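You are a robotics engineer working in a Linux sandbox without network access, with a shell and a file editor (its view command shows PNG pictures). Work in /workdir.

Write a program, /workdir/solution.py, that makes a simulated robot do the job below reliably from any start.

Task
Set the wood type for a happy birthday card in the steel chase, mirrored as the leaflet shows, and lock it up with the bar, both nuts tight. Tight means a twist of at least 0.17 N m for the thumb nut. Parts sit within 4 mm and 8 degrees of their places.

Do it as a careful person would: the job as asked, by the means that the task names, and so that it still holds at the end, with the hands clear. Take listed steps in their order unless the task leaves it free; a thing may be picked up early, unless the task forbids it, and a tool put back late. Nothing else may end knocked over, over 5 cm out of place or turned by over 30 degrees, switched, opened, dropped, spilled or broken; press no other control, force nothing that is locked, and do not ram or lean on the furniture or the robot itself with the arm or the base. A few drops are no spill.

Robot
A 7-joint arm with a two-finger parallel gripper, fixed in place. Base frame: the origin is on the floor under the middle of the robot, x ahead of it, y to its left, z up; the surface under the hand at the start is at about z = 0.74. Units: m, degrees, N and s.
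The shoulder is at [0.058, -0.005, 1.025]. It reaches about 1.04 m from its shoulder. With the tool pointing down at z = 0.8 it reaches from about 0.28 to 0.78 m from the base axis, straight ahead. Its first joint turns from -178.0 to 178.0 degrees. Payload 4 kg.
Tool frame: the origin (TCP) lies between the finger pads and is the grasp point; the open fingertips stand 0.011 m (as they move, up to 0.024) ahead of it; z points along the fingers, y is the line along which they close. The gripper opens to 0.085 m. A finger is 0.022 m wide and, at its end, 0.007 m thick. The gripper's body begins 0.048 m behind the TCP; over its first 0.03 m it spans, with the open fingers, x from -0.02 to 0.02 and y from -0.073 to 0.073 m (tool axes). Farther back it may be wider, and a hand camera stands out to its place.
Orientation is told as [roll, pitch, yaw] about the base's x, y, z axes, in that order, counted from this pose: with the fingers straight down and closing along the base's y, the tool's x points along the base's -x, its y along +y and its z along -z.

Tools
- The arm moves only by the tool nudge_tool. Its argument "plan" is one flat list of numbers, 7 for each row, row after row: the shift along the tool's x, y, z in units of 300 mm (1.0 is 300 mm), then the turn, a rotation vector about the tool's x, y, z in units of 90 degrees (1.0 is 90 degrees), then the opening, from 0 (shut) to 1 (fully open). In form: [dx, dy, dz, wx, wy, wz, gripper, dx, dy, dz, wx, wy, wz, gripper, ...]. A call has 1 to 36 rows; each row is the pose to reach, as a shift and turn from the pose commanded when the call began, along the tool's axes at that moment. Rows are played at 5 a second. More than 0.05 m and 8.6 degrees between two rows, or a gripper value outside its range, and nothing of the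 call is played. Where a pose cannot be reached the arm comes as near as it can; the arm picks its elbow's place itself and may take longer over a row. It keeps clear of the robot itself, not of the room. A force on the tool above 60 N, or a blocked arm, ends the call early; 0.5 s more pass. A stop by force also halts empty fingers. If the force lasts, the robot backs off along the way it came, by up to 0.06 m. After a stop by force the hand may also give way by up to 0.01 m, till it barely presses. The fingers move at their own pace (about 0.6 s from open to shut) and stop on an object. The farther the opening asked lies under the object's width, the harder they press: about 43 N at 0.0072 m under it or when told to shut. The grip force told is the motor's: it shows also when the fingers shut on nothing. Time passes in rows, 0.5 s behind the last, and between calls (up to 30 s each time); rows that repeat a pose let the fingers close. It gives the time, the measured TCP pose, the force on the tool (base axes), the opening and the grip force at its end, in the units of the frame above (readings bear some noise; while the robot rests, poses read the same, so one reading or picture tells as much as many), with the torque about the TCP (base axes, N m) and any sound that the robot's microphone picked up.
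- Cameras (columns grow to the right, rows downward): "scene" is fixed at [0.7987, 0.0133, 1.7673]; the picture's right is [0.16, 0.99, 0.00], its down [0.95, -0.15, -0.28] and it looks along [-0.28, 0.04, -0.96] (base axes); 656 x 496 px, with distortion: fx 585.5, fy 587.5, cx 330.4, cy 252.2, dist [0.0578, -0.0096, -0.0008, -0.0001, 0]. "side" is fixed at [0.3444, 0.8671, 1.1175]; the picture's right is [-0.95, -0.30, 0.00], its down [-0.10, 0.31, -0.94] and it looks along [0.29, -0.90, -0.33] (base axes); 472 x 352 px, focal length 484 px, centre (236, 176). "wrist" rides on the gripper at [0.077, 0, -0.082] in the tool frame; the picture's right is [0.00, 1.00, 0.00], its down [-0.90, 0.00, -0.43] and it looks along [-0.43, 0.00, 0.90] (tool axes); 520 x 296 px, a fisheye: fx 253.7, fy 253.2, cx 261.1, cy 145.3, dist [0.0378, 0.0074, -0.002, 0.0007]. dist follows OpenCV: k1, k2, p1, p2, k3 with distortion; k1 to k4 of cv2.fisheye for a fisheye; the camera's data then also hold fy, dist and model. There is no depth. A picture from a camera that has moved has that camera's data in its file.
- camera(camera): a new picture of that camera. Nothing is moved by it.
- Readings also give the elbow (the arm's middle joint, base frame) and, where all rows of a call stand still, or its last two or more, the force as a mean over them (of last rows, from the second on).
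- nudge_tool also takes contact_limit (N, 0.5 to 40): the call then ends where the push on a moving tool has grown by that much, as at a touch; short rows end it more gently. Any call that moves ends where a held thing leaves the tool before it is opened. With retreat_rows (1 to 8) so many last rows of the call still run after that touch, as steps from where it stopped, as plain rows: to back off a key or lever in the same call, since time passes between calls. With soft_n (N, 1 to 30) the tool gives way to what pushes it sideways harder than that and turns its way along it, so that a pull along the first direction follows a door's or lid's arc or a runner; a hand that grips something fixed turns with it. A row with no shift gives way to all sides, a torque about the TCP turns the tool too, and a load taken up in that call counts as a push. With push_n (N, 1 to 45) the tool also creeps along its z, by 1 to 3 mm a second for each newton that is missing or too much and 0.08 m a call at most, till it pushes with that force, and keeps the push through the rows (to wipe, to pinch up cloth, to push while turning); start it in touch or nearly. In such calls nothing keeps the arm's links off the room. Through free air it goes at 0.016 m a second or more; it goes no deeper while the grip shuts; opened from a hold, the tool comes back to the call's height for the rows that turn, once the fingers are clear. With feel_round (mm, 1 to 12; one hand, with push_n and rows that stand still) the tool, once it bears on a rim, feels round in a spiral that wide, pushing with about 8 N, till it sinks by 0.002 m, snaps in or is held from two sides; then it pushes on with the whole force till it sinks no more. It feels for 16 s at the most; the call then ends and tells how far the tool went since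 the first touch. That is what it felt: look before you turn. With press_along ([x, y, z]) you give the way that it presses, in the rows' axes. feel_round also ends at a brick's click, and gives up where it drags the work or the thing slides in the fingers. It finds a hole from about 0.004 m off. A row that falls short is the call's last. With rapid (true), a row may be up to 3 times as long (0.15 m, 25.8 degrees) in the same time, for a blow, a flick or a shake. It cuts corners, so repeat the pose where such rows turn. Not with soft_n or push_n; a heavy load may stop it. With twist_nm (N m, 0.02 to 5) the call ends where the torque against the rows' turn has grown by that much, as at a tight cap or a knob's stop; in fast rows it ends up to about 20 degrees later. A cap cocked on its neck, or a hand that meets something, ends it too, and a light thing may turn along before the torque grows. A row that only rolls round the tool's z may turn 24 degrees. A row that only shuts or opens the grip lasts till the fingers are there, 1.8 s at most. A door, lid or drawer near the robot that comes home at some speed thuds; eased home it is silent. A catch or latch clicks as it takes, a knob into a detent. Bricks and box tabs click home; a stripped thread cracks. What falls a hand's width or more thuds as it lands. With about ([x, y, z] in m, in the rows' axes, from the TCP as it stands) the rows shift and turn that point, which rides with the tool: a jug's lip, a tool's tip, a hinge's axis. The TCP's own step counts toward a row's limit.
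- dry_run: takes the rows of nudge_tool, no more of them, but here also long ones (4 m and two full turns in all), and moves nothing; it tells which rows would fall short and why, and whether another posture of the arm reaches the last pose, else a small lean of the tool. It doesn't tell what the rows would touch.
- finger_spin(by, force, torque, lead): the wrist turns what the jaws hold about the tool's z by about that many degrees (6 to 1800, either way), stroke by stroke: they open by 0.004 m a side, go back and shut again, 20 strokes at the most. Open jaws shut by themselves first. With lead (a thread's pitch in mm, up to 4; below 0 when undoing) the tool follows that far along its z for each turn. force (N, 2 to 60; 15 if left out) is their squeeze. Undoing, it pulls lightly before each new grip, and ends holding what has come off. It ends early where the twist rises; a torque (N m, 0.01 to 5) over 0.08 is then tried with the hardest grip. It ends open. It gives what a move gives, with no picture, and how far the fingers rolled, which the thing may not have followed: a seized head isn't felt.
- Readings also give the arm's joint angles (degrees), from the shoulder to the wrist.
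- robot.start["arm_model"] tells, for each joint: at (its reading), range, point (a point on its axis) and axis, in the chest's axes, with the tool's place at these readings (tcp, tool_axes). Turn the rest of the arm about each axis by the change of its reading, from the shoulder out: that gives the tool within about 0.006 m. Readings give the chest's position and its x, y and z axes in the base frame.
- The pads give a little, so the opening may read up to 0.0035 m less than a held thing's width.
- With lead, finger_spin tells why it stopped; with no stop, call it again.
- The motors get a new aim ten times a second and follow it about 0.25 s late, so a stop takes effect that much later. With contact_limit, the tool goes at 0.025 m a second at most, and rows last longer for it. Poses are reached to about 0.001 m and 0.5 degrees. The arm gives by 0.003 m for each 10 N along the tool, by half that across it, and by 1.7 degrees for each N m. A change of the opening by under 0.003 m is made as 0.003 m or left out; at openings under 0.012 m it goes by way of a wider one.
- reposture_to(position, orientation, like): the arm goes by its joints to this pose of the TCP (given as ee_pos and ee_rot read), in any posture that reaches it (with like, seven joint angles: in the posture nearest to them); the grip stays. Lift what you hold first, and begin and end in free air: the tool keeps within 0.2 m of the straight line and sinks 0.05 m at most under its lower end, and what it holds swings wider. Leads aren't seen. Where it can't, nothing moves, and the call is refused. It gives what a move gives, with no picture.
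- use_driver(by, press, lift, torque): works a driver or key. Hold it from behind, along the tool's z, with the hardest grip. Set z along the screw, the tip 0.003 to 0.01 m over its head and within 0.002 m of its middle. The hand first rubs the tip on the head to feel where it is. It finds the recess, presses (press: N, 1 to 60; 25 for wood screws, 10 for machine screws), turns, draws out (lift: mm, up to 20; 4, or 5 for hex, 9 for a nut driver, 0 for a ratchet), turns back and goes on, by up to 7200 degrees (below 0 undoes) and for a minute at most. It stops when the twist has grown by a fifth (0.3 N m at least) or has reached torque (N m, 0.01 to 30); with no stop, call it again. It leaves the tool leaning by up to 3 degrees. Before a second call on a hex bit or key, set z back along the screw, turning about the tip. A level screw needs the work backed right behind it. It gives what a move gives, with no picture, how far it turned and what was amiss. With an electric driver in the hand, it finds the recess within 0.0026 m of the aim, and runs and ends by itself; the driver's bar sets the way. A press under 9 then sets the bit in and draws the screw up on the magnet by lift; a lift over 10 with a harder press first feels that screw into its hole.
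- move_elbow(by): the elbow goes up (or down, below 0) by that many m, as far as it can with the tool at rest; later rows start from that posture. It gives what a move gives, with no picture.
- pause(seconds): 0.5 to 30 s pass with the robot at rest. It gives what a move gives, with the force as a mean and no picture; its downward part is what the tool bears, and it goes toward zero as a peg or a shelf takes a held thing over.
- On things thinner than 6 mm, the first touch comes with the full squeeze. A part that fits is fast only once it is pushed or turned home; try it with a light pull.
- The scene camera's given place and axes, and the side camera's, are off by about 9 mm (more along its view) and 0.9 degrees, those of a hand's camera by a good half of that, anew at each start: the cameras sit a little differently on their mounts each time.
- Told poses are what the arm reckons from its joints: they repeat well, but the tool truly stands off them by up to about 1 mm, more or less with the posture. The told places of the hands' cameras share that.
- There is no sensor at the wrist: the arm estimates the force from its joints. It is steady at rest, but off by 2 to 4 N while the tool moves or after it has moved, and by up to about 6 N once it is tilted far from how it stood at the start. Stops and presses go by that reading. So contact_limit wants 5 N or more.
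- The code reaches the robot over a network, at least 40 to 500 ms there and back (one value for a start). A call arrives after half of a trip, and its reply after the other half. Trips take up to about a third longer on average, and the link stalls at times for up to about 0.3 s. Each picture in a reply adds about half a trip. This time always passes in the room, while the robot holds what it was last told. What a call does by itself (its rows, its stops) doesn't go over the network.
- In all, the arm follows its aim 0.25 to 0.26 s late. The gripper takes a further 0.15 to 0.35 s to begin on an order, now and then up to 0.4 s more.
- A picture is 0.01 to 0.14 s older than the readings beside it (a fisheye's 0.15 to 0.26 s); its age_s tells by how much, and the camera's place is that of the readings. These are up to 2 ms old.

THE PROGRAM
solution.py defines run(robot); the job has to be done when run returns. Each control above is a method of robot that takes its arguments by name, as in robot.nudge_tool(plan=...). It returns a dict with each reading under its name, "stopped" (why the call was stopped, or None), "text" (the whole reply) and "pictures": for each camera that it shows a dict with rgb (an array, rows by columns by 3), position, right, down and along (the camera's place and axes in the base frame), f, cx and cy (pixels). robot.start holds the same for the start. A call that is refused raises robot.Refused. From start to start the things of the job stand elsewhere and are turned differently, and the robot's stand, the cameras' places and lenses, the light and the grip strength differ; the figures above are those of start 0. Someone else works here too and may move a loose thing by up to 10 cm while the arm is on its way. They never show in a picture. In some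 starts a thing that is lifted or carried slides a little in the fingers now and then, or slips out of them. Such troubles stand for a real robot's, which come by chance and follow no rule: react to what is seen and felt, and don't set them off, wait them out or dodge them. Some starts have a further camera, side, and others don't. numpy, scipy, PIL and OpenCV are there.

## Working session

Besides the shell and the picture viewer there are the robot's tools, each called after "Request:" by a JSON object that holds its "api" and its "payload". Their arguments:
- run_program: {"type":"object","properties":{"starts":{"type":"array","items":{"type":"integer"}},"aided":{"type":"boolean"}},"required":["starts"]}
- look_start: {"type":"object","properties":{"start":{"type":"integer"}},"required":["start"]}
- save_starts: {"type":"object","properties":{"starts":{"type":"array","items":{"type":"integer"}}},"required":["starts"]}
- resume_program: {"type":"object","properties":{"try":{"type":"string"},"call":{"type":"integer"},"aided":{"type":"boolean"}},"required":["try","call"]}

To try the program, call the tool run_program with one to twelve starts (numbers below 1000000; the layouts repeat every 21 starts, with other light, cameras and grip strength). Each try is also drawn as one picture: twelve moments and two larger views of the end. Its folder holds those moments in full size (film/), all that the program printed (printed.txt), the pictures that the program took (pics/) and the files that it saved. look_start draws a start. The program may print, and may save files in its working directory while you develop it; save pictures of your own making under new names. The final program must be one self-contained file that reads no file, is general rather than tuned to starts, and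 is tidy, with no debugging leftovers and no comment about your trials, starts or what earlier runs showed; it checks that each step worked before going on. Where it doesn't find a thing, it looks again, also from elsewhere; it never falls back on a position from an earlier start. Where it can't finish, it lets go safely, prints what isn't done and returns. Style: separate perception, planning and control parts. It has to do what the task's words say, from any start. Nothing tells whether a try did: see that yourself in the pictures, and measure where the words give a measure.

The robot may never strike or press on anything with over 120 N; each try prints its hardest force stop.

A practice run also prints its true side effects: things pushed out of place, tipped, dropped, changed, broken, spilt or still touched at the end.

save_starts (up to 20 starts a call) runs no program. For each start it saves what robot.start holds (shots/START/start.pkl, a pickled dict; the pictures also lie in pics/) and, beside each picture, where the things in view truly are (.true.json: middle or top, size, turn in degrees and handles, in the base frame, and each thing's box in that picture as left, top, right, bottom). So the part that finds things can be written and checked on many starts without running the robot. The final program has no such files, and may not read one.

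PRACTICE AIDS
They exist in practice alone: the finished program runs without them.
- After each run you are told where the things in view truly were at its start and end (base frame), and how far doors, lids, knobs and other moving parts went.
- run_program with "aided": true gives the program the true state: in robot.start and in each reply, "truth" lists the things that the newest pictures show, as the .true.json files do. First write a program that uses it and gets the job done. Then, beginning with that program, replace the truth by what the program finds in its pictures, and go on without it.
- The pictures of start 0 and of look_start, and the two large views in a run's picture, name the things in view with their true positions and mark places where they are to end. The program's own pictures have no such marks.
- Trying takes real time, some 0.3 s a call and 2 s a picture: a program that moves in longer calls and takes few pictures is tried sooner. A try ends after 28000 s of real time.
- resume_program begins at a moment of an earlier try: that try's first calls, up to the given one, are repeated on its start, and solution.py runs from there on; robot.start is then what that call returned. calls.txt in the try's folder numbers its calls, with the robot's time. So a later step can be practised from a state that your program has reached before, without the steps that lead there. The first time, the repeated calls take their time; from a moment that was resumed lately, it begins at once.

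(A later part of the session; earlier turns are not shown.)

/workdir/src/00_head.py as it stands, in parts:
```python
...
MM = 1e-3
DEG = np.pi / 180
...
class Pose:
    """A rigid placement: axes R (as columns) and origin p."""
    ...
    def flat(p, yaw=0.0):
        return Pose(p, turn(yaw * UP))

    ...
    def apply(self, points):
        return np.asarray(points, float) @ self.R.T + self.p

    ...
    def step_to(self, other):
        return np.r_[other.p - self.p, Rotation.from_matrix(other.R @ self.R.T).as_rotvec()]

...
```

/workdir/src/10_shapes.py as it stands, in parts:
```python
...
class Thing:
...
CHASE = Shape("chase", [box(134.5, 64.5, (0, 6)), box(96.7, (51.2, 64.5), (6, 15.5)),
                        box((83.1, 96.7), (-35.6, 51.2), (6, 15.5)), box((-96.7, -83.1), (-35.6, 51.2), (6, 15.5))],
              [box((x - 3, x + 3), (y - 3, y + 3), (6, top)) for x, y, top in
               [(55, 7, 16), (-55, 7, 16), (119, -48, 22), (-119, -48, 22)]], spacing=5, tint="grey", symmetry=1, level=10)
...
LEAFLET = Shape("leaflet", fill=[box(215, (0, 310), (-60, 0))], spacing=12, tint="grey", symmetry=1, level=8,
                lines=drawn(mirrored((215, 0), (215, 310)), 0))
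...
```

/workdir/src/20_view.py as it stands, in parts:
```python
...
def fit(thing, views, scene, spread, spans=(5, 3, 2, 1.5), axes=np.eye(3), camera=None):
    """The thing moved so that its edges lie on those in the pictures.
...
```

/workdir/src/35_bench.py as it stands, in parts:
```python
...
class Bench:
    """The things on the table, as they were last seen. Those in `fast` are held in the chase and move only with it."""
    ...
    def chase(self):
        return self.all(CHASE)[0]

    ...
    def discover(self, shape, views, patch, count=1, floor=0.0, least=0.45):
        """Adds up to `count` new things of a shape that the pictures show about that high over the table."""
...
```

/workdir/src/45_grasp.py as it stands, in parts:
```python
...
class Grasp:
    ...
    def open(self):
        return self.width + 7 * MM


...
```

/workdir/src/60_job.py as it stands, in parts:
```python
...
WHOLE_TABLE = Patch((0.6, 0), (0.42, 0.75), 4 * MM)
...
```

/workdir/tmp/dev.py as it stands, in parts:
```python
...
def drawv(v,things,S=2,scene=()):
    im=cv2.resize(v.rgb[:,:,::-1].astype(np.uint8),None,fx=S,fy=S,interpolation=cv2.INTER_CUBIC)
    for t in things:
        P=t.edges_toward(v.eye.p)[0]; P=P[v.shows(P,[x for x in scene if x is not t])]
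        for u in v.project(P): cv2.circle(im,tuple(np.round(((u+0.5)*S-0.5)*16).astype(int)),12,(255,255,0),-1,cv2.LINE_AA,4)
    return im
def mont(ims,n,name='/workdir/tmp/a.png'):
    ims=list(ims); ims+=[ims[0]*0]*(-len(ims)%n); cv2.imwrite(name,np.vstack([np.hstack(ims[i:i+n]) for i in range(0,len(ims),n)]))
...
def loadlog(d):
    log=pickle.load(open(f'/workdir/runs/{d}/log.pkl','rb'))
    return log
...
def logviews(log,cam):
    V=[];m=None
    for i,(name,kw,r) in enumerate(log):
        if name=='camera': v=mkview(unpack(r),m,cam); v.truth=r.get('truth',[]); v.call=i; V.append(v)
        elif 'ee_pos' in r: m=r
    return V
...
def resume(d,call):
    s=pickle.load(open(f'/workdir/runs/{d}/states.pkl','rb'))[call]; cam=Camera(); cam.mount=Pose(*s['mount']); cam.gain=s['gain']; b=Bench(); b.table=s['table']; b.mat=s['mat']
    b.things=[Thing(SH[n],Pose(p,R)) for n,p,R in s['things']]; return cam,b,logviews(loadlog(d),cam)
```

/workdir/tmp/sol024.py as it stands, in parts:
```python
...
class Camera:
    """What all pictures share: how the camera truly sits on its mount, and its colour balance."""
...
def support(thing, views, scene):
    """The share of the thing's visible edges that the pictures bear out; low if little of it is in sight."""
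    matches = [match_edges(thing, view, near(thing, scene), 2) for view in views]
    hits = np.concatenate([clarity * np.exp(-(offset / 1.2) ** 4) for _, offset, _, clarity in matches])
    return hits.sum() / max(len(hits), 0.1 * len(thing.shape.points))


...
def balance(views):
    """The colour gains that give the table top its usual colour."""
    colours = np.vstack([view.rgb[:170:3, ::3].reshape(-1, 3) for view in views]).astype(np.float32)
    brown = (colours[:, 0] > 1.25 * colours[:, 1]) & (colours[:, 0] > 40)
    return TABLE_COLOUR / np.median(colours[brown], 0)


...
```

```bash
cd /workdir; show(){ echo "--- $1"; awk -v a="$2" -v b="$3" '/^== #/{n=substr($2,2)+0} n>=a&&n<=b' runs/$1/trace.txt | grep -v "^   elbow" | cut -c1-${4:-150} | sed 's/stopped in row//;s/the force on the tool chang/force/'; }; declare -f show > tmp/show.sh; show 027_start24 530 615; show 027_start36 478 615
```

```text
--- 027_start24
== #538 t842 the right nut
   confirm nut True 0.59 moved -1.8 0.9 0.0 0.0 -0.0 0.0 
   #544 picked at 680.6 -177.7 744.8 side 0 slant 0 w 24.0 open 24.8 grasp 0.0 0.0 29.1 tilt 0 j -21.4 60.5 -13.0 56.3 12.5 64.4 9.4
   in hand: ('0.5 0.0 0.5 0.0 11.1 -0.0', '0.84')
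   chase True 0.67 2.4 0.5 0.0 -0.0 -0.0 -0.4
   #547 move  at 1.0 -0.1 13.9 0.1 -0.3 -0.1 F -0.3 -0.0 -0.1
   #548 move STOP  6: force at 0.5 -0.8 7.2 -0.2 -0.1 -0.1 F -0.2 0.8 0.8
   chase True 0.64 0.5 0.2 0.0 0.0 0.0 -0.3
   confirm nut False 0.06 moved 0.0 0.0 0.0 0.0 0.0 0.0 slot 0.0 -0.0 6.0 -0.0 0.0 -0.0
  !! TROUBLE #551 it does not sit in its place
  recover #551 
   adopt [('nut', 0, '19', '558.1 -163.4 754.8')] ['1.50']
   missing []
== #558 t870 the right nut
   confirm nut True 0.81 moved 0.1 -0.4 0.0 -0.0 0.0 4.2 slot 7.2 10.8 -2.6 -14.3 -15.5 -83.5
   #563 move  at 7.9 11.8 17.3 -14.2 -15.4 -83.5 F 0.3 -0.6 -2.6
   #563 picked at 558.2 -163.7 754.8 side 0 slant 19 w 24.0 open 24.8 grasp 0.0 0.0 29.1 tilt 0 j -16.0 58.2 -3.1 61.8 8.5 78.8 -15.3
   in hand: ('-0.2 0.0 -0.3 -0.0 -0.7 -0.0', '0.85')
   chase True 0.57 0.2 -0.2 -0.0 0.0 -0.0 0.6
   #566 move  at 0.3 0.2 12.9 -0.0 0.1 -0.4 F -1.5 -0.6 0.6
   #567 move STOP  5: force at -0.0 0.0 9.4 -0.0 0.1 -0.4 F -1.2 -0.3 1.1
   #568 felt way down 0.7 3.3 8.7 0.0 0.2 -0.9  [120.0, -330.0] | the tool went since the first touch: [0.0034, -0.0006, -0.0007] | chest position: [-
   in hand: ('-0.3 0.1 -0.0 0.0 0.8 0.0', '0.85')
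   chase True 0.49 -1.4 0.7 0.0 0.0 -0.0 0.6
   #571 move  at 1.2 -0.6 10.2 0.0 -0.2 0.4 F -1.2 -0.1 0.5
   #572 move STOP  4: force at 1.4 -0.7 9.0 0.0 -0.2 0.4 F -0.3 -0.5 0.8
   #573 felt way down 2.1 2.3 8.8 0.0 -0.2 -0.3 l's z of: [120.0, -320.0] | the tool went since the first touch: [0.0029, -0.0008, -0.0001] | chest po
   in hand: ('-0.0 -0.0 0.1 -0.0 0.5 0.0', '0.87')
   chase True 0.51 1.0 0.3 0.0 0.0 -0.0 -0.6
   #576 move  at 1.8 -1.9 9.7 -0.1 0.0 0.7 F -0.4 -0.2 -0.1
   #577 move STOP  4: force at 1.8 -1.3 8.6 -0.1 0.0 0.7 F -0.2 -0.1 0.2
   #578 felt way down 1.4 1.8 8.6 0.1 0.4 -0.2 z of: [120.0, -320.0] | the tool went since the first touch: [0.0031, 0.0001, 0.0] | chest position: [-
   in hand: ('-0.0 -0.0 0.1 -0.0 0.5 0.0', '0.88')
   chase True 0.65 1.6 0.4 0.0 -0.0 0.0 -0.7
   #581 move  at 1.6 -2.1 11.0 -0.1 0.1 0.5 F 0.5 -0.8 0.3
   #582 move STOP  5: force at 1.8 -2.4 8.7 -0.1 0.1 0.5 F -0.4 -0.7 0.7
   #583 felt way down 0.6 -6.7 4.7 -0.3 -0.6 0.7 [-0.0001, -0.0, 1.0247] | chest axes: [[1.0, 0.0, 0.0], [0.0, 1.0, 0.0], [0.0, 0.0, 1.0]] | stopped i
   chase True 0.55 0.5 -1.6 0.0 -0.0 0.0 -0.2
   confirm nut False 0.15 moved 0.0 0.0 0.0 0.0 0.0 0.0 slot 0.0 -0.0 6.0 0.0 0.0 -0.0
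  !! TROUBLE #586 it does not sit in its place
  recover #586 
   adopt [('nut', 0, '20', '541.5 -156.0 763.4')] ['1.34']
   missing []
== #593 t980 the right nut
   confirm nut True 0.64 moved 0.5 -0.8 0.0 -0.0 0.0 -8.5 slot 0.2 -3.6 6.0 16.4 -14.4 86.1
  !! TROUBLE #599 the grip missed
  recover #599 afresh
   adopt [('leaflet', 0, '0', '937.5 -34.4 866.8')] ['1.86', '1.53', '1.30', '1.25', '1.20']
   adopt [('chase', 0, '0', '592.7 -38.6 750.8')] ['1.48', '0.86', '0.71', '0.66', '0.67']
   adopt [('tray', 0, '0', '649.1 -323.4 745.2'), ('tray', 0, '0', '648.7 225.8 745.2')] ['2.01', '1.99', '0.84', '0.80']
   adopt [('board', 0, '0', '741.7 -48.7 746.7')] ['1.80']
   confirm tray True 0.90 moved 0.1 -0.2 -0.1 -0.0 -0.0 0.0 
   confirm board True 0.71 moved 5.1 -0.3 -0.1 -0.0 0.0 -0.0 
   confirm tray True 0.88 moved 0.0 -0.4 -0.1 -0.0 -0.0 0.1 
   adopt [('E', 0, '0', '709.0 277.5 756.2'), ('L', 0, '0', '709.4 -324.1 756.3')] ['0.87', '0.84']
known chase leaflet spacer * Y P P A H * Y A D H T R I B bar nut nut tray tray board E L | missing [] table 739.7
   missing []
--- 027_start36
== #479 t739 the right nut
   confirm nut True 0.72 moved 0.9 0.2 0.0 -0.0 -0.0 -11.8 
   #486 picked at 735.0 -192.7 747.7 side 0 slant 22 w 24.0 open 25.1 grasp -1.5 2.6 29.0 tilt 7 j -28.5 68.8 -16.9 39.7 -0.5 70.6 -53.4
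   in hand: ('-0.4 -0.2 0.1 -0.1 0.7 -0.0', '0.75')
   chase True 0.58 2.5 -0.3 -0.0 0.0 -0.0 -0.0
   #489 move  at -0.4 0.1 12.4 -0.1 -0.0 30.2 F -0.0 -0.2 0.4
   #490 move STOP  6: force at -0.2 0.5 8.4 -0.1 -0.0 30.2 F 0.6 -0.2 0.7
   #491 felt way down -2.5 2.3 6.1 -0.1 -0.2 29.0 ol's z of: [110.0, -330.0] | the tool went since the first touch: [0.0018, 0.0025, -0.0024] | chest 
   chase True 0.64 1.2 0.5 -0.0 0.0 -0.0 -0.6
   confirm nut False 0.20 moved 0.0 0.0 0.0 0.0 0.0 0.0 slot 0.0 0.0 6.0 0.0 0.0 30.0
  !! TROUBLE #494 it does not sit in its place
  recover #494 
   chase True 0.56 0.3 -1.0 0.1 -0.0 0.0 -0.1
   adopt [('nut', 0, '46', '566.3 -168.8 757.9')] ['1.29']
   missing []
== #501 t789 the right nut
   confirm nut True 0.80 moved -0.3 0.0 0.0 0.0 0.0 -0.5 slot 1.2 3.6 1.8 -38.2 -31.4 -77.0
  !! TROUBLE #507 the grip missed
  recover #507 
   missing []
== #514 t819 the right nut
   confirm nut True 0.80 moved 0.1 0.3 0.0 -0.0 -0.0 1.6 slot -1.5 11.7 -2.1 -21.8 -19.6 -77.7
   #519 picked at 572.8 -165.9 754.9 side 0 slant 27 w 24.0 open 24.8 grasp -9.6 0.0 28.7 tilt 22 j -4.1 51.8 28.0 77.6 -25.2 62.9 46.1
   in hand: ('0.2 0.4 0.0 0.1 -0.3 0.1', '0.68')
   chase True 0.69 -1.6 0.0 0.0 -0.0 -0.0 0.4
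   #522 move  at 0.3 0.0 12.4 0.1 -0.0 -0.2 F 0.1 0.8 1.4
   #523 move STOP  5: force at 1.1 -0.3 9.4 0.1 -0.0 -0.2 F -0.1 -0.6 1.0
   #524 felt way down 6.8 1.3 3.9 -0.3 -0.0 0.4 n: [-0.0, -0.0, 1.0247] | chest axes: [[1.0, 0.0, 0.0], [0.0, 1.0, 0.0], [0.0, 0.0, 1.0]] | stopped in
   chase True 0.64 0.8 0.4 0.0 -0.0 0.0 -0.5
   confirm nut False 0.08 moved 0.0 0.0 0.0 0.0 0.0 0.0 slot 0.0 0.0 6.0 0.0 -0.0 0.0
  !! TROUBLE #527 it does not sit in its place
  recover #527 afresh
   adopt [('leaflet', 0, '0', '925.0 -86.6 866.7')] ['1.87', '1.46', '1.53', '1.23', '1.04']
   adopt [('chase', 0, '0', '601.2 -48.0 750.5')] ['1.49', '0.69', '0.80', '0.74', '0.67']
   adopt [('tray', 0, '0', '650.2 -324.8 744.9'), ('tray', 0, '0', '650.0 225.5 744.8')] ['1.93', '1.93']
   adopt [('board', 0, '0', '742.4 -49.6 746.3')] ['1.73', '0.86']
   confirm tray True 0.89 moved 0.1 -0.2 -0.1 -0.1 0.0 0.0 
   confirm board True 0.67 moved 5.2 0.1 -0.1 -0.0 0.0 -0.0 
   confirm tray True 0.84 moved 0.0 -0.1 -0.0 -0.1 0.0 0.1 
   adopt [('nut', 0, '48', '564.2 -188.0 751.9')] ['1.39']
   adopt [('E', 0, '0', '710.3 277.5 755.9'), ('L', 0, '0', '710.2 -325.2 756.0')] ['0.82', '0.84']
known chase leaflet spacer * Y P P A H * Y A D H T R I B bar nut tray tray board nut E L | missing [] table 739.4
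   missing []
== #583 t933 the right nut
   confirm nut True 0.81 moved 0.1 0.0 0.0 -0.0 -0.0 0.7 
  !! TROUBLE #588 the grip missed
  recover #588 
   missing []
== #595 t960 the right nut
   confirm nut False 0.44 moved 0.0 0.0 0.0 0.0 0.0 0.0 
  !! TROUBLE #597 it is not where it was
  recover #597 
   adopt [('nut', 0, '0', '564.2 -197.1 744.3')] ['1.90']
   missing []
== #604 t974 the right nut
   confirm nut True 0.73 moved -0.3 -0.0 0.0 0.0 -0.0 -0.0 
   #611 picked at 563.9 -197.1 744.3 side 0 slant 0 w 24.0 open 24.8 grasp 0.0 0.0 29.1 tilt 0 j -30.6 48.7 -16.1 84.8 16.2 48.7 98.9
   in hand: ('-0.1 0.1 0.2 -0.0 0.6 0.0', '0.83')
   chase True 0.82 0.0 0.1 0.0 -0.0 0.0 0.1
   #614 move  at 0.1 -0.7 12.8 -0.0 0.1 0.1 F 0.9 -1.0 -0.0
   #615 move STOP  5: force at -0.3 -0.3 5.4 -0.0 0.2 0.1 F 0.5 0.2 0.5
   chase True 0.83 -0.2 -0.0 0.0 -0.0 0.0 -0.0
   confirm nut True 0.72 moved 0.2 0.4 0.0 0.0 -0.0 0.1 slot -0.4 0.2 6.0 0.0 0.0 0.1
```

```bash
cd /workdir; grep -h elbow runs/027_start24/trace.txt | head -4 | cut -c1-200; grep -c elbow runs/027_*/trace.txt | tr '\n' ' '
```

```text
   elbow 337.9 199.9 1270.0 -> 352.9 138.1 1293.8 0.1 0.0 -0.6 0.0 0.0 0.0 chest axes: [[1.0, 0.0, 0.0], [0.0, 1.0, 0.0], [0.0, 0.0, 1.0]]
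   elbow 420.0 43.0 1238.3 -> 401.0 86.1 1256.1 0.0 -0.1 0.3 0.1 -0.0 -0.0 chest axes: [[1.0, 0.0, 0.0], [0.0, 1.0, 0.0], [0.0, 0.0, 1.0]]
   elbow 375.0 -255.2 1137.9 -> 392.9 -136.9 1241.9 0.5 0.5 -0.2 -0.0 -0.0 -0.1 chest axes: [[1.0, 0.0, 0.0], [0.0, 1.0, 0.0], [0.0, 0.0, 1.0]]
   elbow 335.0 197.0 1275.0 -> 349.0 132.1 1300.0 0.3 0.0 0.1 0.0 0.0 0.0 chest axes: [[1.0, 0.0, 0.0], [0.0, 1.0, 0.0], [0.0, 0.0, 1.0]]
runs/027_start24/trace.txt:6 runs/027_start25/trace.txt:5 runs/027_start27/trace.txt:6 runs/027_start28/trace.txt:5 runs/027_start31/trace.txt:8 runs/027_start34/trace.txt:8 runs/027_start35/trace.txt:6 runs/027_start36/trace.txt:7 
```

```bash
cd /workdir; cat > tmp/t1.py <<'E'
exec(open('/workdir/tmp/dev.py').read())
ims=[]
for d,c,calls in [('027_start24',538,(546,565,570)),('027_start36',479,(488,521,613))]:
    cam,b,V=resume(d,c)
    for v in V:
        if v.call in calls:
            t=[t for t in v.truth if 'chase' in t['name']]
            p0=b.chase.pose; 
            T=Pose.flat([*t[0]['centre'][:2],p0.p[2]],t[0]['yaw']*DEG) if t else p0
            f=fit(Thing(CHASE,T),[v],b.things[1:],(2,2,.1,.03,.03,2),(3,2,1.5))
            S=[119*MM,-48*MM,0.02]
            print(d,v.call,t and (t[0]['centre'],t[0]['yaw']),'known',((p0.apply(S)-T.apply(S))@T.R/MM).round(1),'fit from truth',((f.pose.apply(S)-T.apply(S))@T.R/MM).round(1),support(f,[v],b.things[1:]))
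            ims.append(drawv(v,[Thing(CHASE,T)],S=1.5,scene=b.things[1:]))
mont(ims,2)
E
python tmp/t1.py
```

```text
027_start24 546 ([0.592, -0.04, 0.751], -92.0) known [0.2 4.7 0. ] fit from truth [-0.7 -0.1  0. ] 0.7776166893338289
027_start24 565 ([0.592, -0.04, 0.751], -92.0) known [0.2 4.7 0. ] fit from truth [-0.7  0.2 -0. ] 0.622631551041993
027_start24 570 ([0.592, -0.04, 0.751], -92.0) known [0.2 4.7 0. ] fit from truth [-0.6 -0.2 -0. ] 0.6209747029427551
027_start36 488 ([0.601, -0.048, 0.751], -91.0) known [1.1 5.5 0.1] fit from truth [0.8 0.6 0. ] 0.641523239853046
027_start36 521 ([0.601, -0.048, 0.751], -91.0) known [1.1 5.5 0.1] fit from truth [1.5 1.3 0. ] 0.8525314636795892
027_start36 613 ([0.601, -0.048, 0.751], -91.0) known [1.1 5.5 0.1] fit from truth [0.7 1.3 0. ] 0.7966614228974176
```

View /workdir/tmp/a.png

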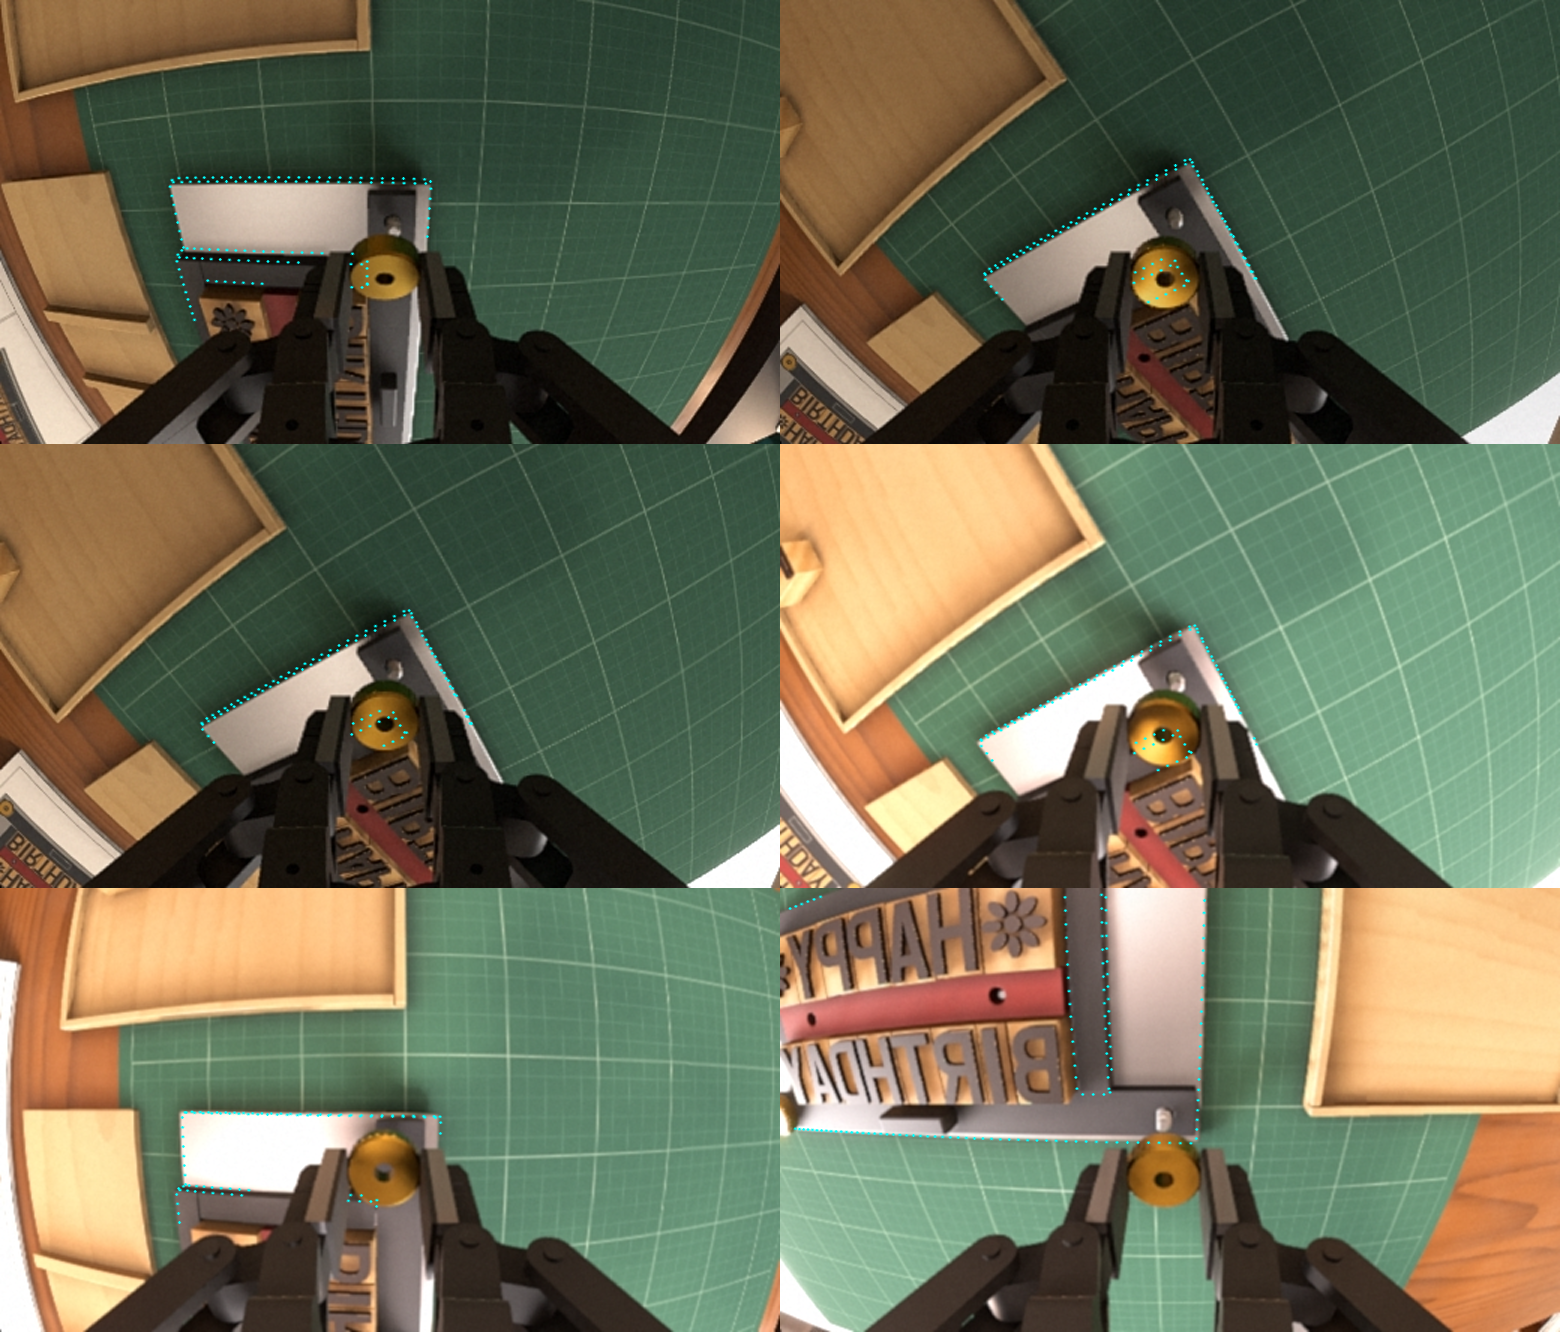

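```bash
cd /workdir; . tmp/show.sh; show 027_start27 0 75 170| tail -n +3; show 027_start35 295 330 170; python - <<'E'
exec(open('/workdir/tmp/dev.py').read())
for d,a in [('027_start27',57),('027_start35',306)]:
    log=loadlog(d)
    for i in range(a,a+5):
        n,k,r=log[i]
        if n!='camera': print(d,i,r['ee_pos'],r['wrist_force'],r['opening'],r['stopped'],len(k['plan'])//7)
E
```

```text
== #55 t88 the spacer
   confirm spacer True 0.83 moved 0.1 0.1 -0.0 0.0 0.0 0.1 
   #60 move STOP  5: the held thing left the too at -24.9 104.9 27.7 -0.2 0.0 11.9 F 0.1 1.5 -1.9
  !! TROUBLE #60 it did not come up
  recover #60 
   chase True 0.92 -0.3 -0.2 0.1 0.0 0.0 -0.0
   adopt [('spacer', 0, '0', '639.3 27.7 761.3')] ['1.74', '0.90']
   missing []
== #68 t122 the spacer
   confirm spacer True 0.86 moved 0.0 0.1 -0.0 0.0 0.0 0.1 
   #73 move STOP  5: the held thing left the too at -24.5 105.4 27.9 -0.1 -0.0 11.8 F 0.2 1.0 -1.1
  !! TROUBLE #73 it did not come up
  recover #73 
   chase True 0.91 0.2 -0.1 0.1 0.0 0.0 0.0
   adopt [('spacer', 0, '1', '642.3 28.5 760.9')] ['1.75', '0.89']
   missing []
--- 027_start35
== #304 t624 the left nut
   confirm nut True 0.69 moved -0.0 0.1 -0.0 0.0 0.0 0.0 
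   #309 move STOP  5: the held thing left the too at 266.7 158.6 14.1 -0.0 0.1 -89.1 F -0.1 0.4 0.7
  !! TROUBLE #309 it did not come up
  recover #309 
   adopt [('nut', 0, '0', '711.0 -77.8 750.6')] ['1.53']
   missing []
== #318 t649 the left nut
   confirm nut True 0.62 moved -0.3 0.5 0.0 0.0 -0.0 0.0 
   #323 move STOP  5: the held thing left the too at 22.9 160.8 13.4 -0.1 0.2 -89.1 F -0.3 -0.4 0.3
  !! TROUBLE #323 it did not come up
  recover #323 
   adopt [('nut', 0, '0', '715.1 165.0 750.6')] ['1.65']
   missing []
027_start27 58 [0.6399, 0.0272, 0.7831] [1.3, -0.2, 2.6] 0.025 None 7
027_start27 59 [0.6399, 0.0272, 0.7834] [1.5, -0.3, 1.3] 0.0179 None 3
027_start27 60 [0.6398, 0.0275, 0.8034] [1.5, -0.1, -1.9] 0.0 stopped in row 5: the held thing left the tool; the commanded pose is now the measured one 5
027_start27 61 [0.6398, 0.0275, 0.8034] [1.4, -0.2, -1.8] 0.0 None 3
027_start35 307 [0.7106, -0.0775, 0.774] [-1.4, 0.2, 1.6] 0.0317 None 9
027_start35 308 [0.7109, -0.0775, 0.7745] [-1.7, 0.1, 1.6] 0.0243 None 3
027_start35 309 [0.7111, -0.078, 0.7956] [0.4, 0.1, 0.7] 0.0 stopped in row 5: the held thing left the tool; the commanded pose is now the measured one 5
027_start35 310 [0.7111, -0.0781, 0.7955] [0.5, 0.1, 0.8] 0.0 None 3
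```

```bash
cd /workdir; . tmp/show.sh; show 027_start31 160 236 140 | grep -v "move  at" | head -50;  show 027_start31 237 440 140 | grep -v "move  at\|confirm tray\|confirm board" | head -70
```

```text
--- 027_start31
== #161 t345 H in the top row
   confirm H True 0.75 moved 0.1 -0.2 -0.0 0.0 0.0 0.1 
   #168 picked at 713.4 -271.5 754.4 side 0 slant 0 w 34.0 open 34.0 grasp -6.5 0.0 36.3 tilt 0 j -17.5 73.0 28.6 26.1 -27.3 83.9 -33.0
   in hand: ('-0.3 -1.6 -0.2 -0.1 0.5 -0.6', '0.71')
   chase True 0.57 -0.7 -1.3 0.0 -0.0 -0.0 0.1
   #173 move STOP  9: force at 1.5 0.0 14.6 0.1 -0.0 -0.1 F -0.4 -1.1 0.7
   in hand: ('-0.3 -0.2 -0.3 -0.0 -0.9 0.2', '0.65')
   chase True 0.57 -0.4 -0.1 0.0 -0.0 -0.0 -0.0
   #178 move STOP  8: force at 2.5 0.0 15.1 -0.1 -0.1 0.2 F 0.6 0.7 0.7
   in hand: ('-0.0 -0.1 -0.1 0.1 -0.2 -0.0', '0.72')
   chase True 0.56 0.2 -0.1 0.0 -0.0 -0.0 -0.0
   #182 move STOP  4: force at 9.3 1.0 15.2 0.1 -0.0 0.3 F 0.1 0.6 0.4
   in hand: ('0.1 0.1 -0.2 0.1 -0.1 0.0', '0.69')
   chase True 0.56 -0.6 0.0 0.0 -0.0 -0.0 0.2
   #187 move STOP  9: force at 3.6 0.2 15.0 -0.1 -0.1 -0.1 F 0.2 0.6 0.3
   in hand: ('-0.1 -0.2 0.0 0.0 -0.2 0.1', '0.73')
   chase True 0.57 0.6 0.1 0.0 -0.0 -0.0 -0.3
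   #192 move STOP  9: force at 1.0 0.4 14.7 0.2 -0.0 -0.0 F -1.3 0.8 0.8
   in hand: ('-0.0 -0.1 0.0 -0.1 -0.0 0.2', '0.73')
   chase True 0.55 0.1 -0.2 0.0 -0.0 -0.0 0.1
   #197 move STOP  8: force at 1.7 0.5 14.7 0.1 0.1 0.0 F -0.5 1.2 1.0
  !! TROUBLE #197 it does not go down
  recover #197 
   chase True 0.89 3.7 3.4 -0.0 0.0 -0.0 -0.1
   missing []
== #209 t425 H in the top row
   confirm H True 0.76 moved 2.4 1.8 -0.0 -0.0 -0.0 -0.2 
   #214 picked at 591.5 272.8 754.1 side 0 slant 0 w 34.0 open 34.0 grasp -2.0 0.0 36.3 tilt 0 j 41.5 54.6 30.0 71.8 -28.1 60.5 -97.2
   in hand: ('-0.5 -1.4 0.1 -0.1 0.4 -0.4', '0.73')
   chase True 0.92 0.6 -1.3 0.0 -0.0 -0.0 0.2
   chase True 0.92 -0.2 0.1 0.0 -0.0 -0.0 -0.0
   confirm H True 0.67 moved 1.1 -1.3 0.0 0.0 0.0 0.1 slot 1.7 0.5 0.0 0.0 0.0 0.1
== #223 t456 * in the top row
   confirm * True 0.79 moved 2.4 1.4 -0.0 0.0 -0.0 -0.5 
   #228 picked at 651.6 376.7 754.1 side 0 slant 0 w 34.0 open 34.0 grasp 0.0 0.0 36.3 tilt 0 j 39.5 70.1 29.3 33.7 -27.9 80.0 -110.4
   in hand: ('-0.5 -1.4 0.2 -0.3 0.0 -0.4', '0.71')
   chase True 0.93 0.1 -0.3 0.0 -0.0 -0.0 0.0
   chase True 0.92 -0.2 0.4 0.0 -0.0 -0.0 0.0
   confirm * True 0.78 moved 0.7 -1.8 -0.0 -0.0 -0.0 -0.3 slot 2.0 -0.1 -0.0 -0.0 -0.0 -0.3
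--- 027_start31
== #237 t479 Y in the bottom row
  !! TROUBLE #237 the hand has no room
  recover #237 
   chase True 0.88 -0.7 1.2 -0.0 0.0 -0.0 -0.1
   missing []
== #244 t509 Y in the bottom row
  !! TROUBLE #244 the hand has no room
  recover #244 
   chase True 0.87 0.2 0.0 -0.0 0.0 -0.0 -0.0
   missing []
== #251 t543 Y in the bottom row
  !! TROUBLE #251 the hand has no room
  recover #251 afresh
   adopt [('leaflet', 0, '0', '944.2 63.9 864.7')] ['1.71', '1.33', '1.31', '1.09', '1.09']
   adopt [('chase', 0, '0', '519.6 51.5 748.6')] ['1.61', '0.95', '0.68', '0.69', '0.72']
   confirm A False 0.54 moved 0.0 0.0 0.0 0.0 0.0 0.0 slot 92.6 52.0 -0.0 -0.0 0.0 0.3
   review dropped ['A']
   adopt [('tray', 0, '0', '650.8 -224.1 743.5'), ('tray', 0, '0', '650.3 326.1 743.4')] ['1.88', '1.85', '0.69', '0.73', '0.67', '0.66']
   adopt [('board', 0, '0', '743.4 50.9 744.9')] ['1.40']
   adopt [('bar', 0, '0', '773.3 51.4 762.2')] ['1.88', '1.06']
   adopt [('nut', 0, '14', '708.6 -92.5 746.5'), ('nut', 0, '23', '689.0 160.9 747.3')] ['1.69', '1.44']
   adopt [('I', 0, '0', '709.8 274.1 754.6'), ('E', 0, '0', '709.7 378.2 754.6'), ('D', 0, '0', '589.4 326.0 754.6'), ('T', 0, '0', '709.7 3
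   examined A 649.5 326.1 754.6 5 -> []
   suspects A [(1, '737.8 332.3 752.6'), (1, '559.5 -298.9 739.2'), (5, '558.2 46.6 755.6')]
   examined A 737.8 332.3 752.6 5 -> []
   adopt [('A', 0, '0', '557.4 46.5 755.7')] ['0.78']
   examined A 558.2 46.6 755.6 5 -> [('A', 0)]
known chase leaflet spacer * Y P P H * tray tray board bar nut nut I E D T A Y L B R H A | missing [] table 738.0
   missing []
== #338 t736 Y in the bottom row
   confirm Y True 0.74 moved -0.7 0.4 -0.0 0.0 0.0 0.3 
   #343 picked at 772.8 -131.8 749.7 side 0 slant 0 w 21.5 open 21.6 grasp 0.0 3.3 37.1 tilt 7 j -12.5 66.1 -4.8 41.4 3.7 65.6 5.6
   in hand: ('-0.2 -1.5 0.3 -0.0 -0.2 -0.3', '0.77')
   #346 move STOP  18: the force on the tool chan at -195.7 68.7 -5.4 0.3 0.1 -76.4 F -0.9 0.3 2.8
   confirm Y True 0.72 moved 0.6 -0.1 -0.0 0.0 0.0 -0.4 
== #349 t759 Y in the bottom row
   confirm Y True 0.77 moved -2.3 -2.5 0.0 0.0 0.0 -0.3 
   #355 picked at 448.2 312.4 749.2 side 0 slant 0 w 21.5 open 21.6 grasp 0.0 0.0 37.3 tilt 0 j 16.6 49.1 -37.3 93.7 36.7 49.9 60.0
   in hand: ('0.1 -1.6 -0.2 -0.2 -0.0 -0.6', '0.72')
   chase True 0.77 -0.2 0.2 0.2 -0.0 -0.0 0.2
   chase True 0.87 -0.5 0.2 0.0 0.0 -0.0 -0.0
   confirm Y True 0.79 moved 0.4 -0.4 0.0 0.0 -0.0 -0.5 slot 0.5 0.1 0.0 0.0 0.0 -0.5
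== #364 t785 A in the bottom row
   confirm A True 0.77 moved -1.5 -1.7 -0.0 -0.0 0.0 0.5 
   #369 picked at 648.0 324.4 754.6 side 0 slant 0 w 34.0 open 34.0 grasp 2.0 0.0 36.3 tilt 0 j 20.5 65.4 -25.2 46.1 24.1 72.3 49.2
   in hand: ('-0.5 -1.5 0.6 -0.1 0.5 -0.3', '0.76')
   chase True 0.86 -1.1 -2.0 0.0 0.0 0.0 -0.2
   chase True 0.86 -0.1 0.2 0.0 0.0 0.0 -0.1
   confirm A True 0.78 moved 0.0 -0.8 -0.0 -0.0 -0.0 0.6 slot 0.8 -0.3 -0.0 0.0 -0.0 0.6
== #378 t807 D in the bottom row
   confirm D True 0.67 moved -1.1 -1.8 -0.0 -0.0 0.0 0.3 
   #383 picked at 588.3 324.3 754.6 side 0 slant 0 w 34.0 open 34.0 grasp 2.0 0.0 36.3 tilt 0 j 20.1 58.1 -25.5 63.8 24.2 63.0 43.7
   in hand: ('-0.0 -1.6 0.5 -0.2 0.5 0.0', '0.67')
   chase True 0.88 0.5 -0.2 -0.0 0.0 -0.0 0.1
   chase True 0.85 -0.4 -0.0 -0.0 0.0 -0.0 0.1
   confirm D True 0.69 moved 0.5 -0.5 -0.0 0.0 -0.0 0.4 slot 0.7 0.3 -0.0 0.0 0.0 0.4
== #392 t828 H in the bottom row
   confirm H True 0.65 moved 0.5 -2.5 0.0 -0.0 -0.0 -1.5 
   #398 picked at 479.6 -208.7 749.8 side 0 slant 0 w 34.0 open 34.0 grasp -2.0 0.0 36.3 tilt 0 j -2.6 44.3 37.6 102.1 -35.8 46.2 -104.0
   in hand: ('0.3 -1.3 0.6 -0.2 0.5 -0.2', '0.75')
   chase False 0.37 0.0 0.0 0.0 0.0 0.0 0.0
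  !! TROUBLE #400 the chase has moved
  recover #400 afresh
   adopt [('leaflet', 0, '0', '944.1 64.1 865.0')] ['1.72', '1.41', '1.09', '0.93', '1.01']
   adopt [('chase', 0, '0', '519.7 51.5 749.0')] ['1.57', '0.90', '0.67', '0.83', '0.71']
   adopt [('tray', 0, '0', '650.9 -224.0 743.3'), ('tray', 0, '0', '650.5 326.0 743.3')] ['1.86', '1.84', '0.68', '0.66', '0.68']
   adopt [('board', 0, '0', '743.4 51.0 744.8')] ['1.39', '0.77']
   adopt [('bar', 0, '0', '773.2 51.4 762.2')] ['1.87', '1.07']
   adopt [('nut', 0, '20', '708.5 -91.9 747.3'), ('nut', 0, '22', '688.8 160.9 746.7')] ['1.65', '1.48']
```

```bash
cd /workdir; grep -h "^known" runs/02[47]_*/trace.txt | sed 's/.*|//' | uniq | tr '\n' ';'; echo; for d in runs/02[47]_*; do echo -n "$d: "; grep -h "in hand" $d/trace.txt | head -8 | awk -F"'" '{split($2,a," "); printf "%s,%s,%s  ",a[1],a[2],a[3]}'; echo; done
cat > tmp/t_cal.py <<'E'
exec(open('/workdir/tmp/dev.py').read())
d=sys.argv[1]; log=loadlog(d); cam=Camera(); V=logviews(log,cam); far,close=V[:7],V[7:15]; cam.gain=balance(far)
print([v.call for v in V[:18]])
b=Bench(); b.discover(LEAFLET,far,WHOLE_TABLE,least=0.2); b.discover(CHASE,far,WHOLE_TABLE,least=0.2); ch=b.chase
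print(ch.pose.p*1e3,ch.pose.yaw/DEG)
U=np.repeat([MM,DEG],3)
for spans in [(12,8,5,3,2,1.5),(12,12,8,8,5,5,3,3,2,2,1.5),(16,12,12,8,8,8,5,5,5,3,3,2,2,1.5)]:
    cam.mount=Pose()
    f=fit(ch,far+close,b.things,(9,9,3,.3,.3,5),spans,camera=cam)
    print(f.pose.p*1e3,f.pose.yaw/DEG,f.pose.tilt/DEG,Pose().step_to(cam.mount)/U,np.array([support(f,[v],b.things) for v in far+close]))
    if len(spans)==6: mont([drawv(v,[f],S=1) for v in close]+[drawv(v,[f],S=1) for v in far[:1]],3)
E
python tmp/t_cal.py 027_start31
```

```text
 missing [] table 739.4; missing [] table 740.4; missing [] table 739.7; missing [] table 740.3; missing [] table 740.2; missing ['A'] table 740.0; missing ['A'] table 740.1; missing ['A'] table 739.9; missing ['A'] table 740.0; missing ['A'] table 740.1; missing ['I'] table 740.2; missing [] table 740.1; missing [] table 740.0; missing [] table 739.8; missing [] table 739.7; missing [] table 739.3; missing [] table 739.9; missing [] table 740.1; missing [] table 737.6; missing [] table 738.0; missing [] table 737.8; missing [] table 740.3; missing [] table 739.6; missing [] table 739.5; missing [] table 739.4;
runs/024_start21: 0.1,-0.2,0.5  -0.3,-0.2,0.4  -0.4,-0.2,0.6  -1.1,-0.1,0.6  -0.6,-0.2,0.7  0.3,-0.2,0.7  1.1,0.8,1.0  -0.3,-0.2,0.6  
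runs/024_start23: 0.1,0.2,0.3  -0.9,0.2,-0.1  -0.3,0.1,-0.0  0.8,-0.3,-0.5  -0.3,0.2,0.4  0.1,0.1,0.1  0.5,0.4,0.3  -0.1,0.2,0.3  
runs/024_start26: 0.1,-0.1,-0.3  -0.8,-0.3,1.0  -0.8,-0.2,0.3  0.4,-0.2,0.1  -0.7,-0.1,0.2  -0.2,-0.0,0.7  -0.8,-0.3,0.9  -0.9,-0.2,0.6  
runs/024_start54: -0.2,0.2,0.4  -0.2,-0.1,0.4  2.1,0.5,-0.8  -0.3,-0.1,0.5  0.1,-0.1,0.3  -0.4,-0.1,0.4  -0.8,-0.0,1.2  -0.2,0.0,1.1  
runs/024_start71: 0.0,-0.1,0.5  0.6,-0.1,3.4  -0.1,-0.1,2.1  -0.3,0.0,0.8  -0.9,-0.0,0.9  -0.4,-0.1,0.6  -0.7,-0.1,0.7  -1.0,-0.0,1.6  
runs/024_start72: -0.1,0.1,-0.0  -0.2,0.1,-0.1  -1.3,0.1,1.5  -0.8,0.1,0.4  -0.5,0.2,2.5  -0.2,0.1,2.5  -0.6,0.3,0.5  -0.3,-0.0,0.4  
runs/024_start74: 0.7,0.2,0.7  -0.7,0.2,0.6  -0.2,0.2,0.8  0.8,0.1,0.2  -0.1,0.2,0.4  -0.9,0.2,1.1  -0.8,0.2,-0.0  -0.4,0.1,0.4  
runs/024_start81: -0.1,0.0,0.3  -0.1,-0.0,0.2  -0.3,-0.1,0.7  -0.4,0.2,0.8  0.0,0.0,2.4  0.1,-0.1,-0.0  -0.5,-0.0,1.5  -0.6,0.0,0.4  
runs/027_start24: -1.0,0.1,0.4  0.4,-0.1,0.1  -0.6,-0.1,0.5  -0.4,0.0,0.8  -0.1,0.0,0.2  -0.2,-0.1,0.4  -0.7,0.3,0.4  -0.1,-0.1,0.7  
runs/027_start25: -0.3,0.3,0.3  -0.2,0.0,-0.1  0.1,0.1,0.6  -0.6,0.2,0.5  -0.4,0.2,0.7  -0.2,0.0,0.5  -0.1,0.2,0.5  -0.4,0.3,0.5  
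runs/027_start27: 0.5,-0.2,-0.1  -0.3,-0.3,0.3  0.1,-0.3,0.4  -0.7,-0.2,0.2  -0.6,-0.3,0.0  -0.3,-0.2,0.2  -0.4,0.0,0.5  0.0,-0.1,0.4  
runs/027_start28: 0.2,0.0,0.2  -0.2,0.1,-0.1  -0.5,-0.0,0.2  -0.3,0.2,0.0  -0.4,0.2,0.1  0.0,0.1,0.2  -0.1,0.1,0.2  -0.4,0.1,0.1  
runs/027_start31: 0.1,-1.5,0.2  -0.5,-1.4,-0.3  0.1,-1.3,-0.1  -0.1,-1.4,0.2  -0.5,-1.6,-0.1  -0.7,-1.6,0.8  -0.6,-1.6,0.1  -0.3,-1.6,-0.2  
runs/027_start34: 0.0,-0.0,0.2  0.0,-0.0,0.0  -0.6,0.1,0.4  -0.6,-0.2,0.1  -0.4,-0.2,-0.0  0.2,-0.2,1.6  -0.4,-0.1,0.0  -0.5,-0.2,0.5  
runs/027_start35: -0.0,-0.1,0.4  -0.5,-0.1,0.3  -0.2,-0.2,0.1  -0.4,-0.1,0.0  -0.4,-0.1,0.4  -0.0,-0.1,-0.0  -0.2,-0.1,-0.1  -0.1,-0.2,0.4  
runs/027_start36: 0.4,0.1,0.3  -0.4,-0.1,0.5  0.5,-0.1,0.6  -0.3,0.0,0.4  0.1,0.0,0.7  -0.0,-0.0,0.3  -0.0,-0.1,0.5  -0.2,-0.0,0.3  
[4, 6, 8, 10, 12, 14, 16, 18, 20, 22, 24, 26, 28, 30, 32, 34, 36, 38]
[521.83  48.22 730.81] -65.1924321870939
[519.06  51.03 738.1 ] -64.88616522071536 0.11130884950821188 [-2.61  1.08 -3.89 -0.35 -0.05 -0.27] [0.91 0.85 0.16 0.86 0.88 0.82 0.8  0.91 0.88 0.25 0.7  0.8  0.74 0.9  0.89]
[519.06  50.99 738.14] -64.88729296469849 0.11297900345009676 [-2.58  1.07 -3.93 -0.35 -0.05 -0.27] [0.92 0.85 0.16 0.87 0.88 0.82 0.81 0.91 0.89 0.25 0.7  0.8  0.74 0.9  0.89]
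[519.05  51.02 738.12] -64.887643696012 0.11214006276272849 [-2.6   1.08 -3.9  -0.35 -0.05 -0.27] [0.92 0.85 0.16 0.86 0.88 0.82 0.8  0.91 0.88 0.25 0.7  0.8  0.74 0.9  0.89]
```

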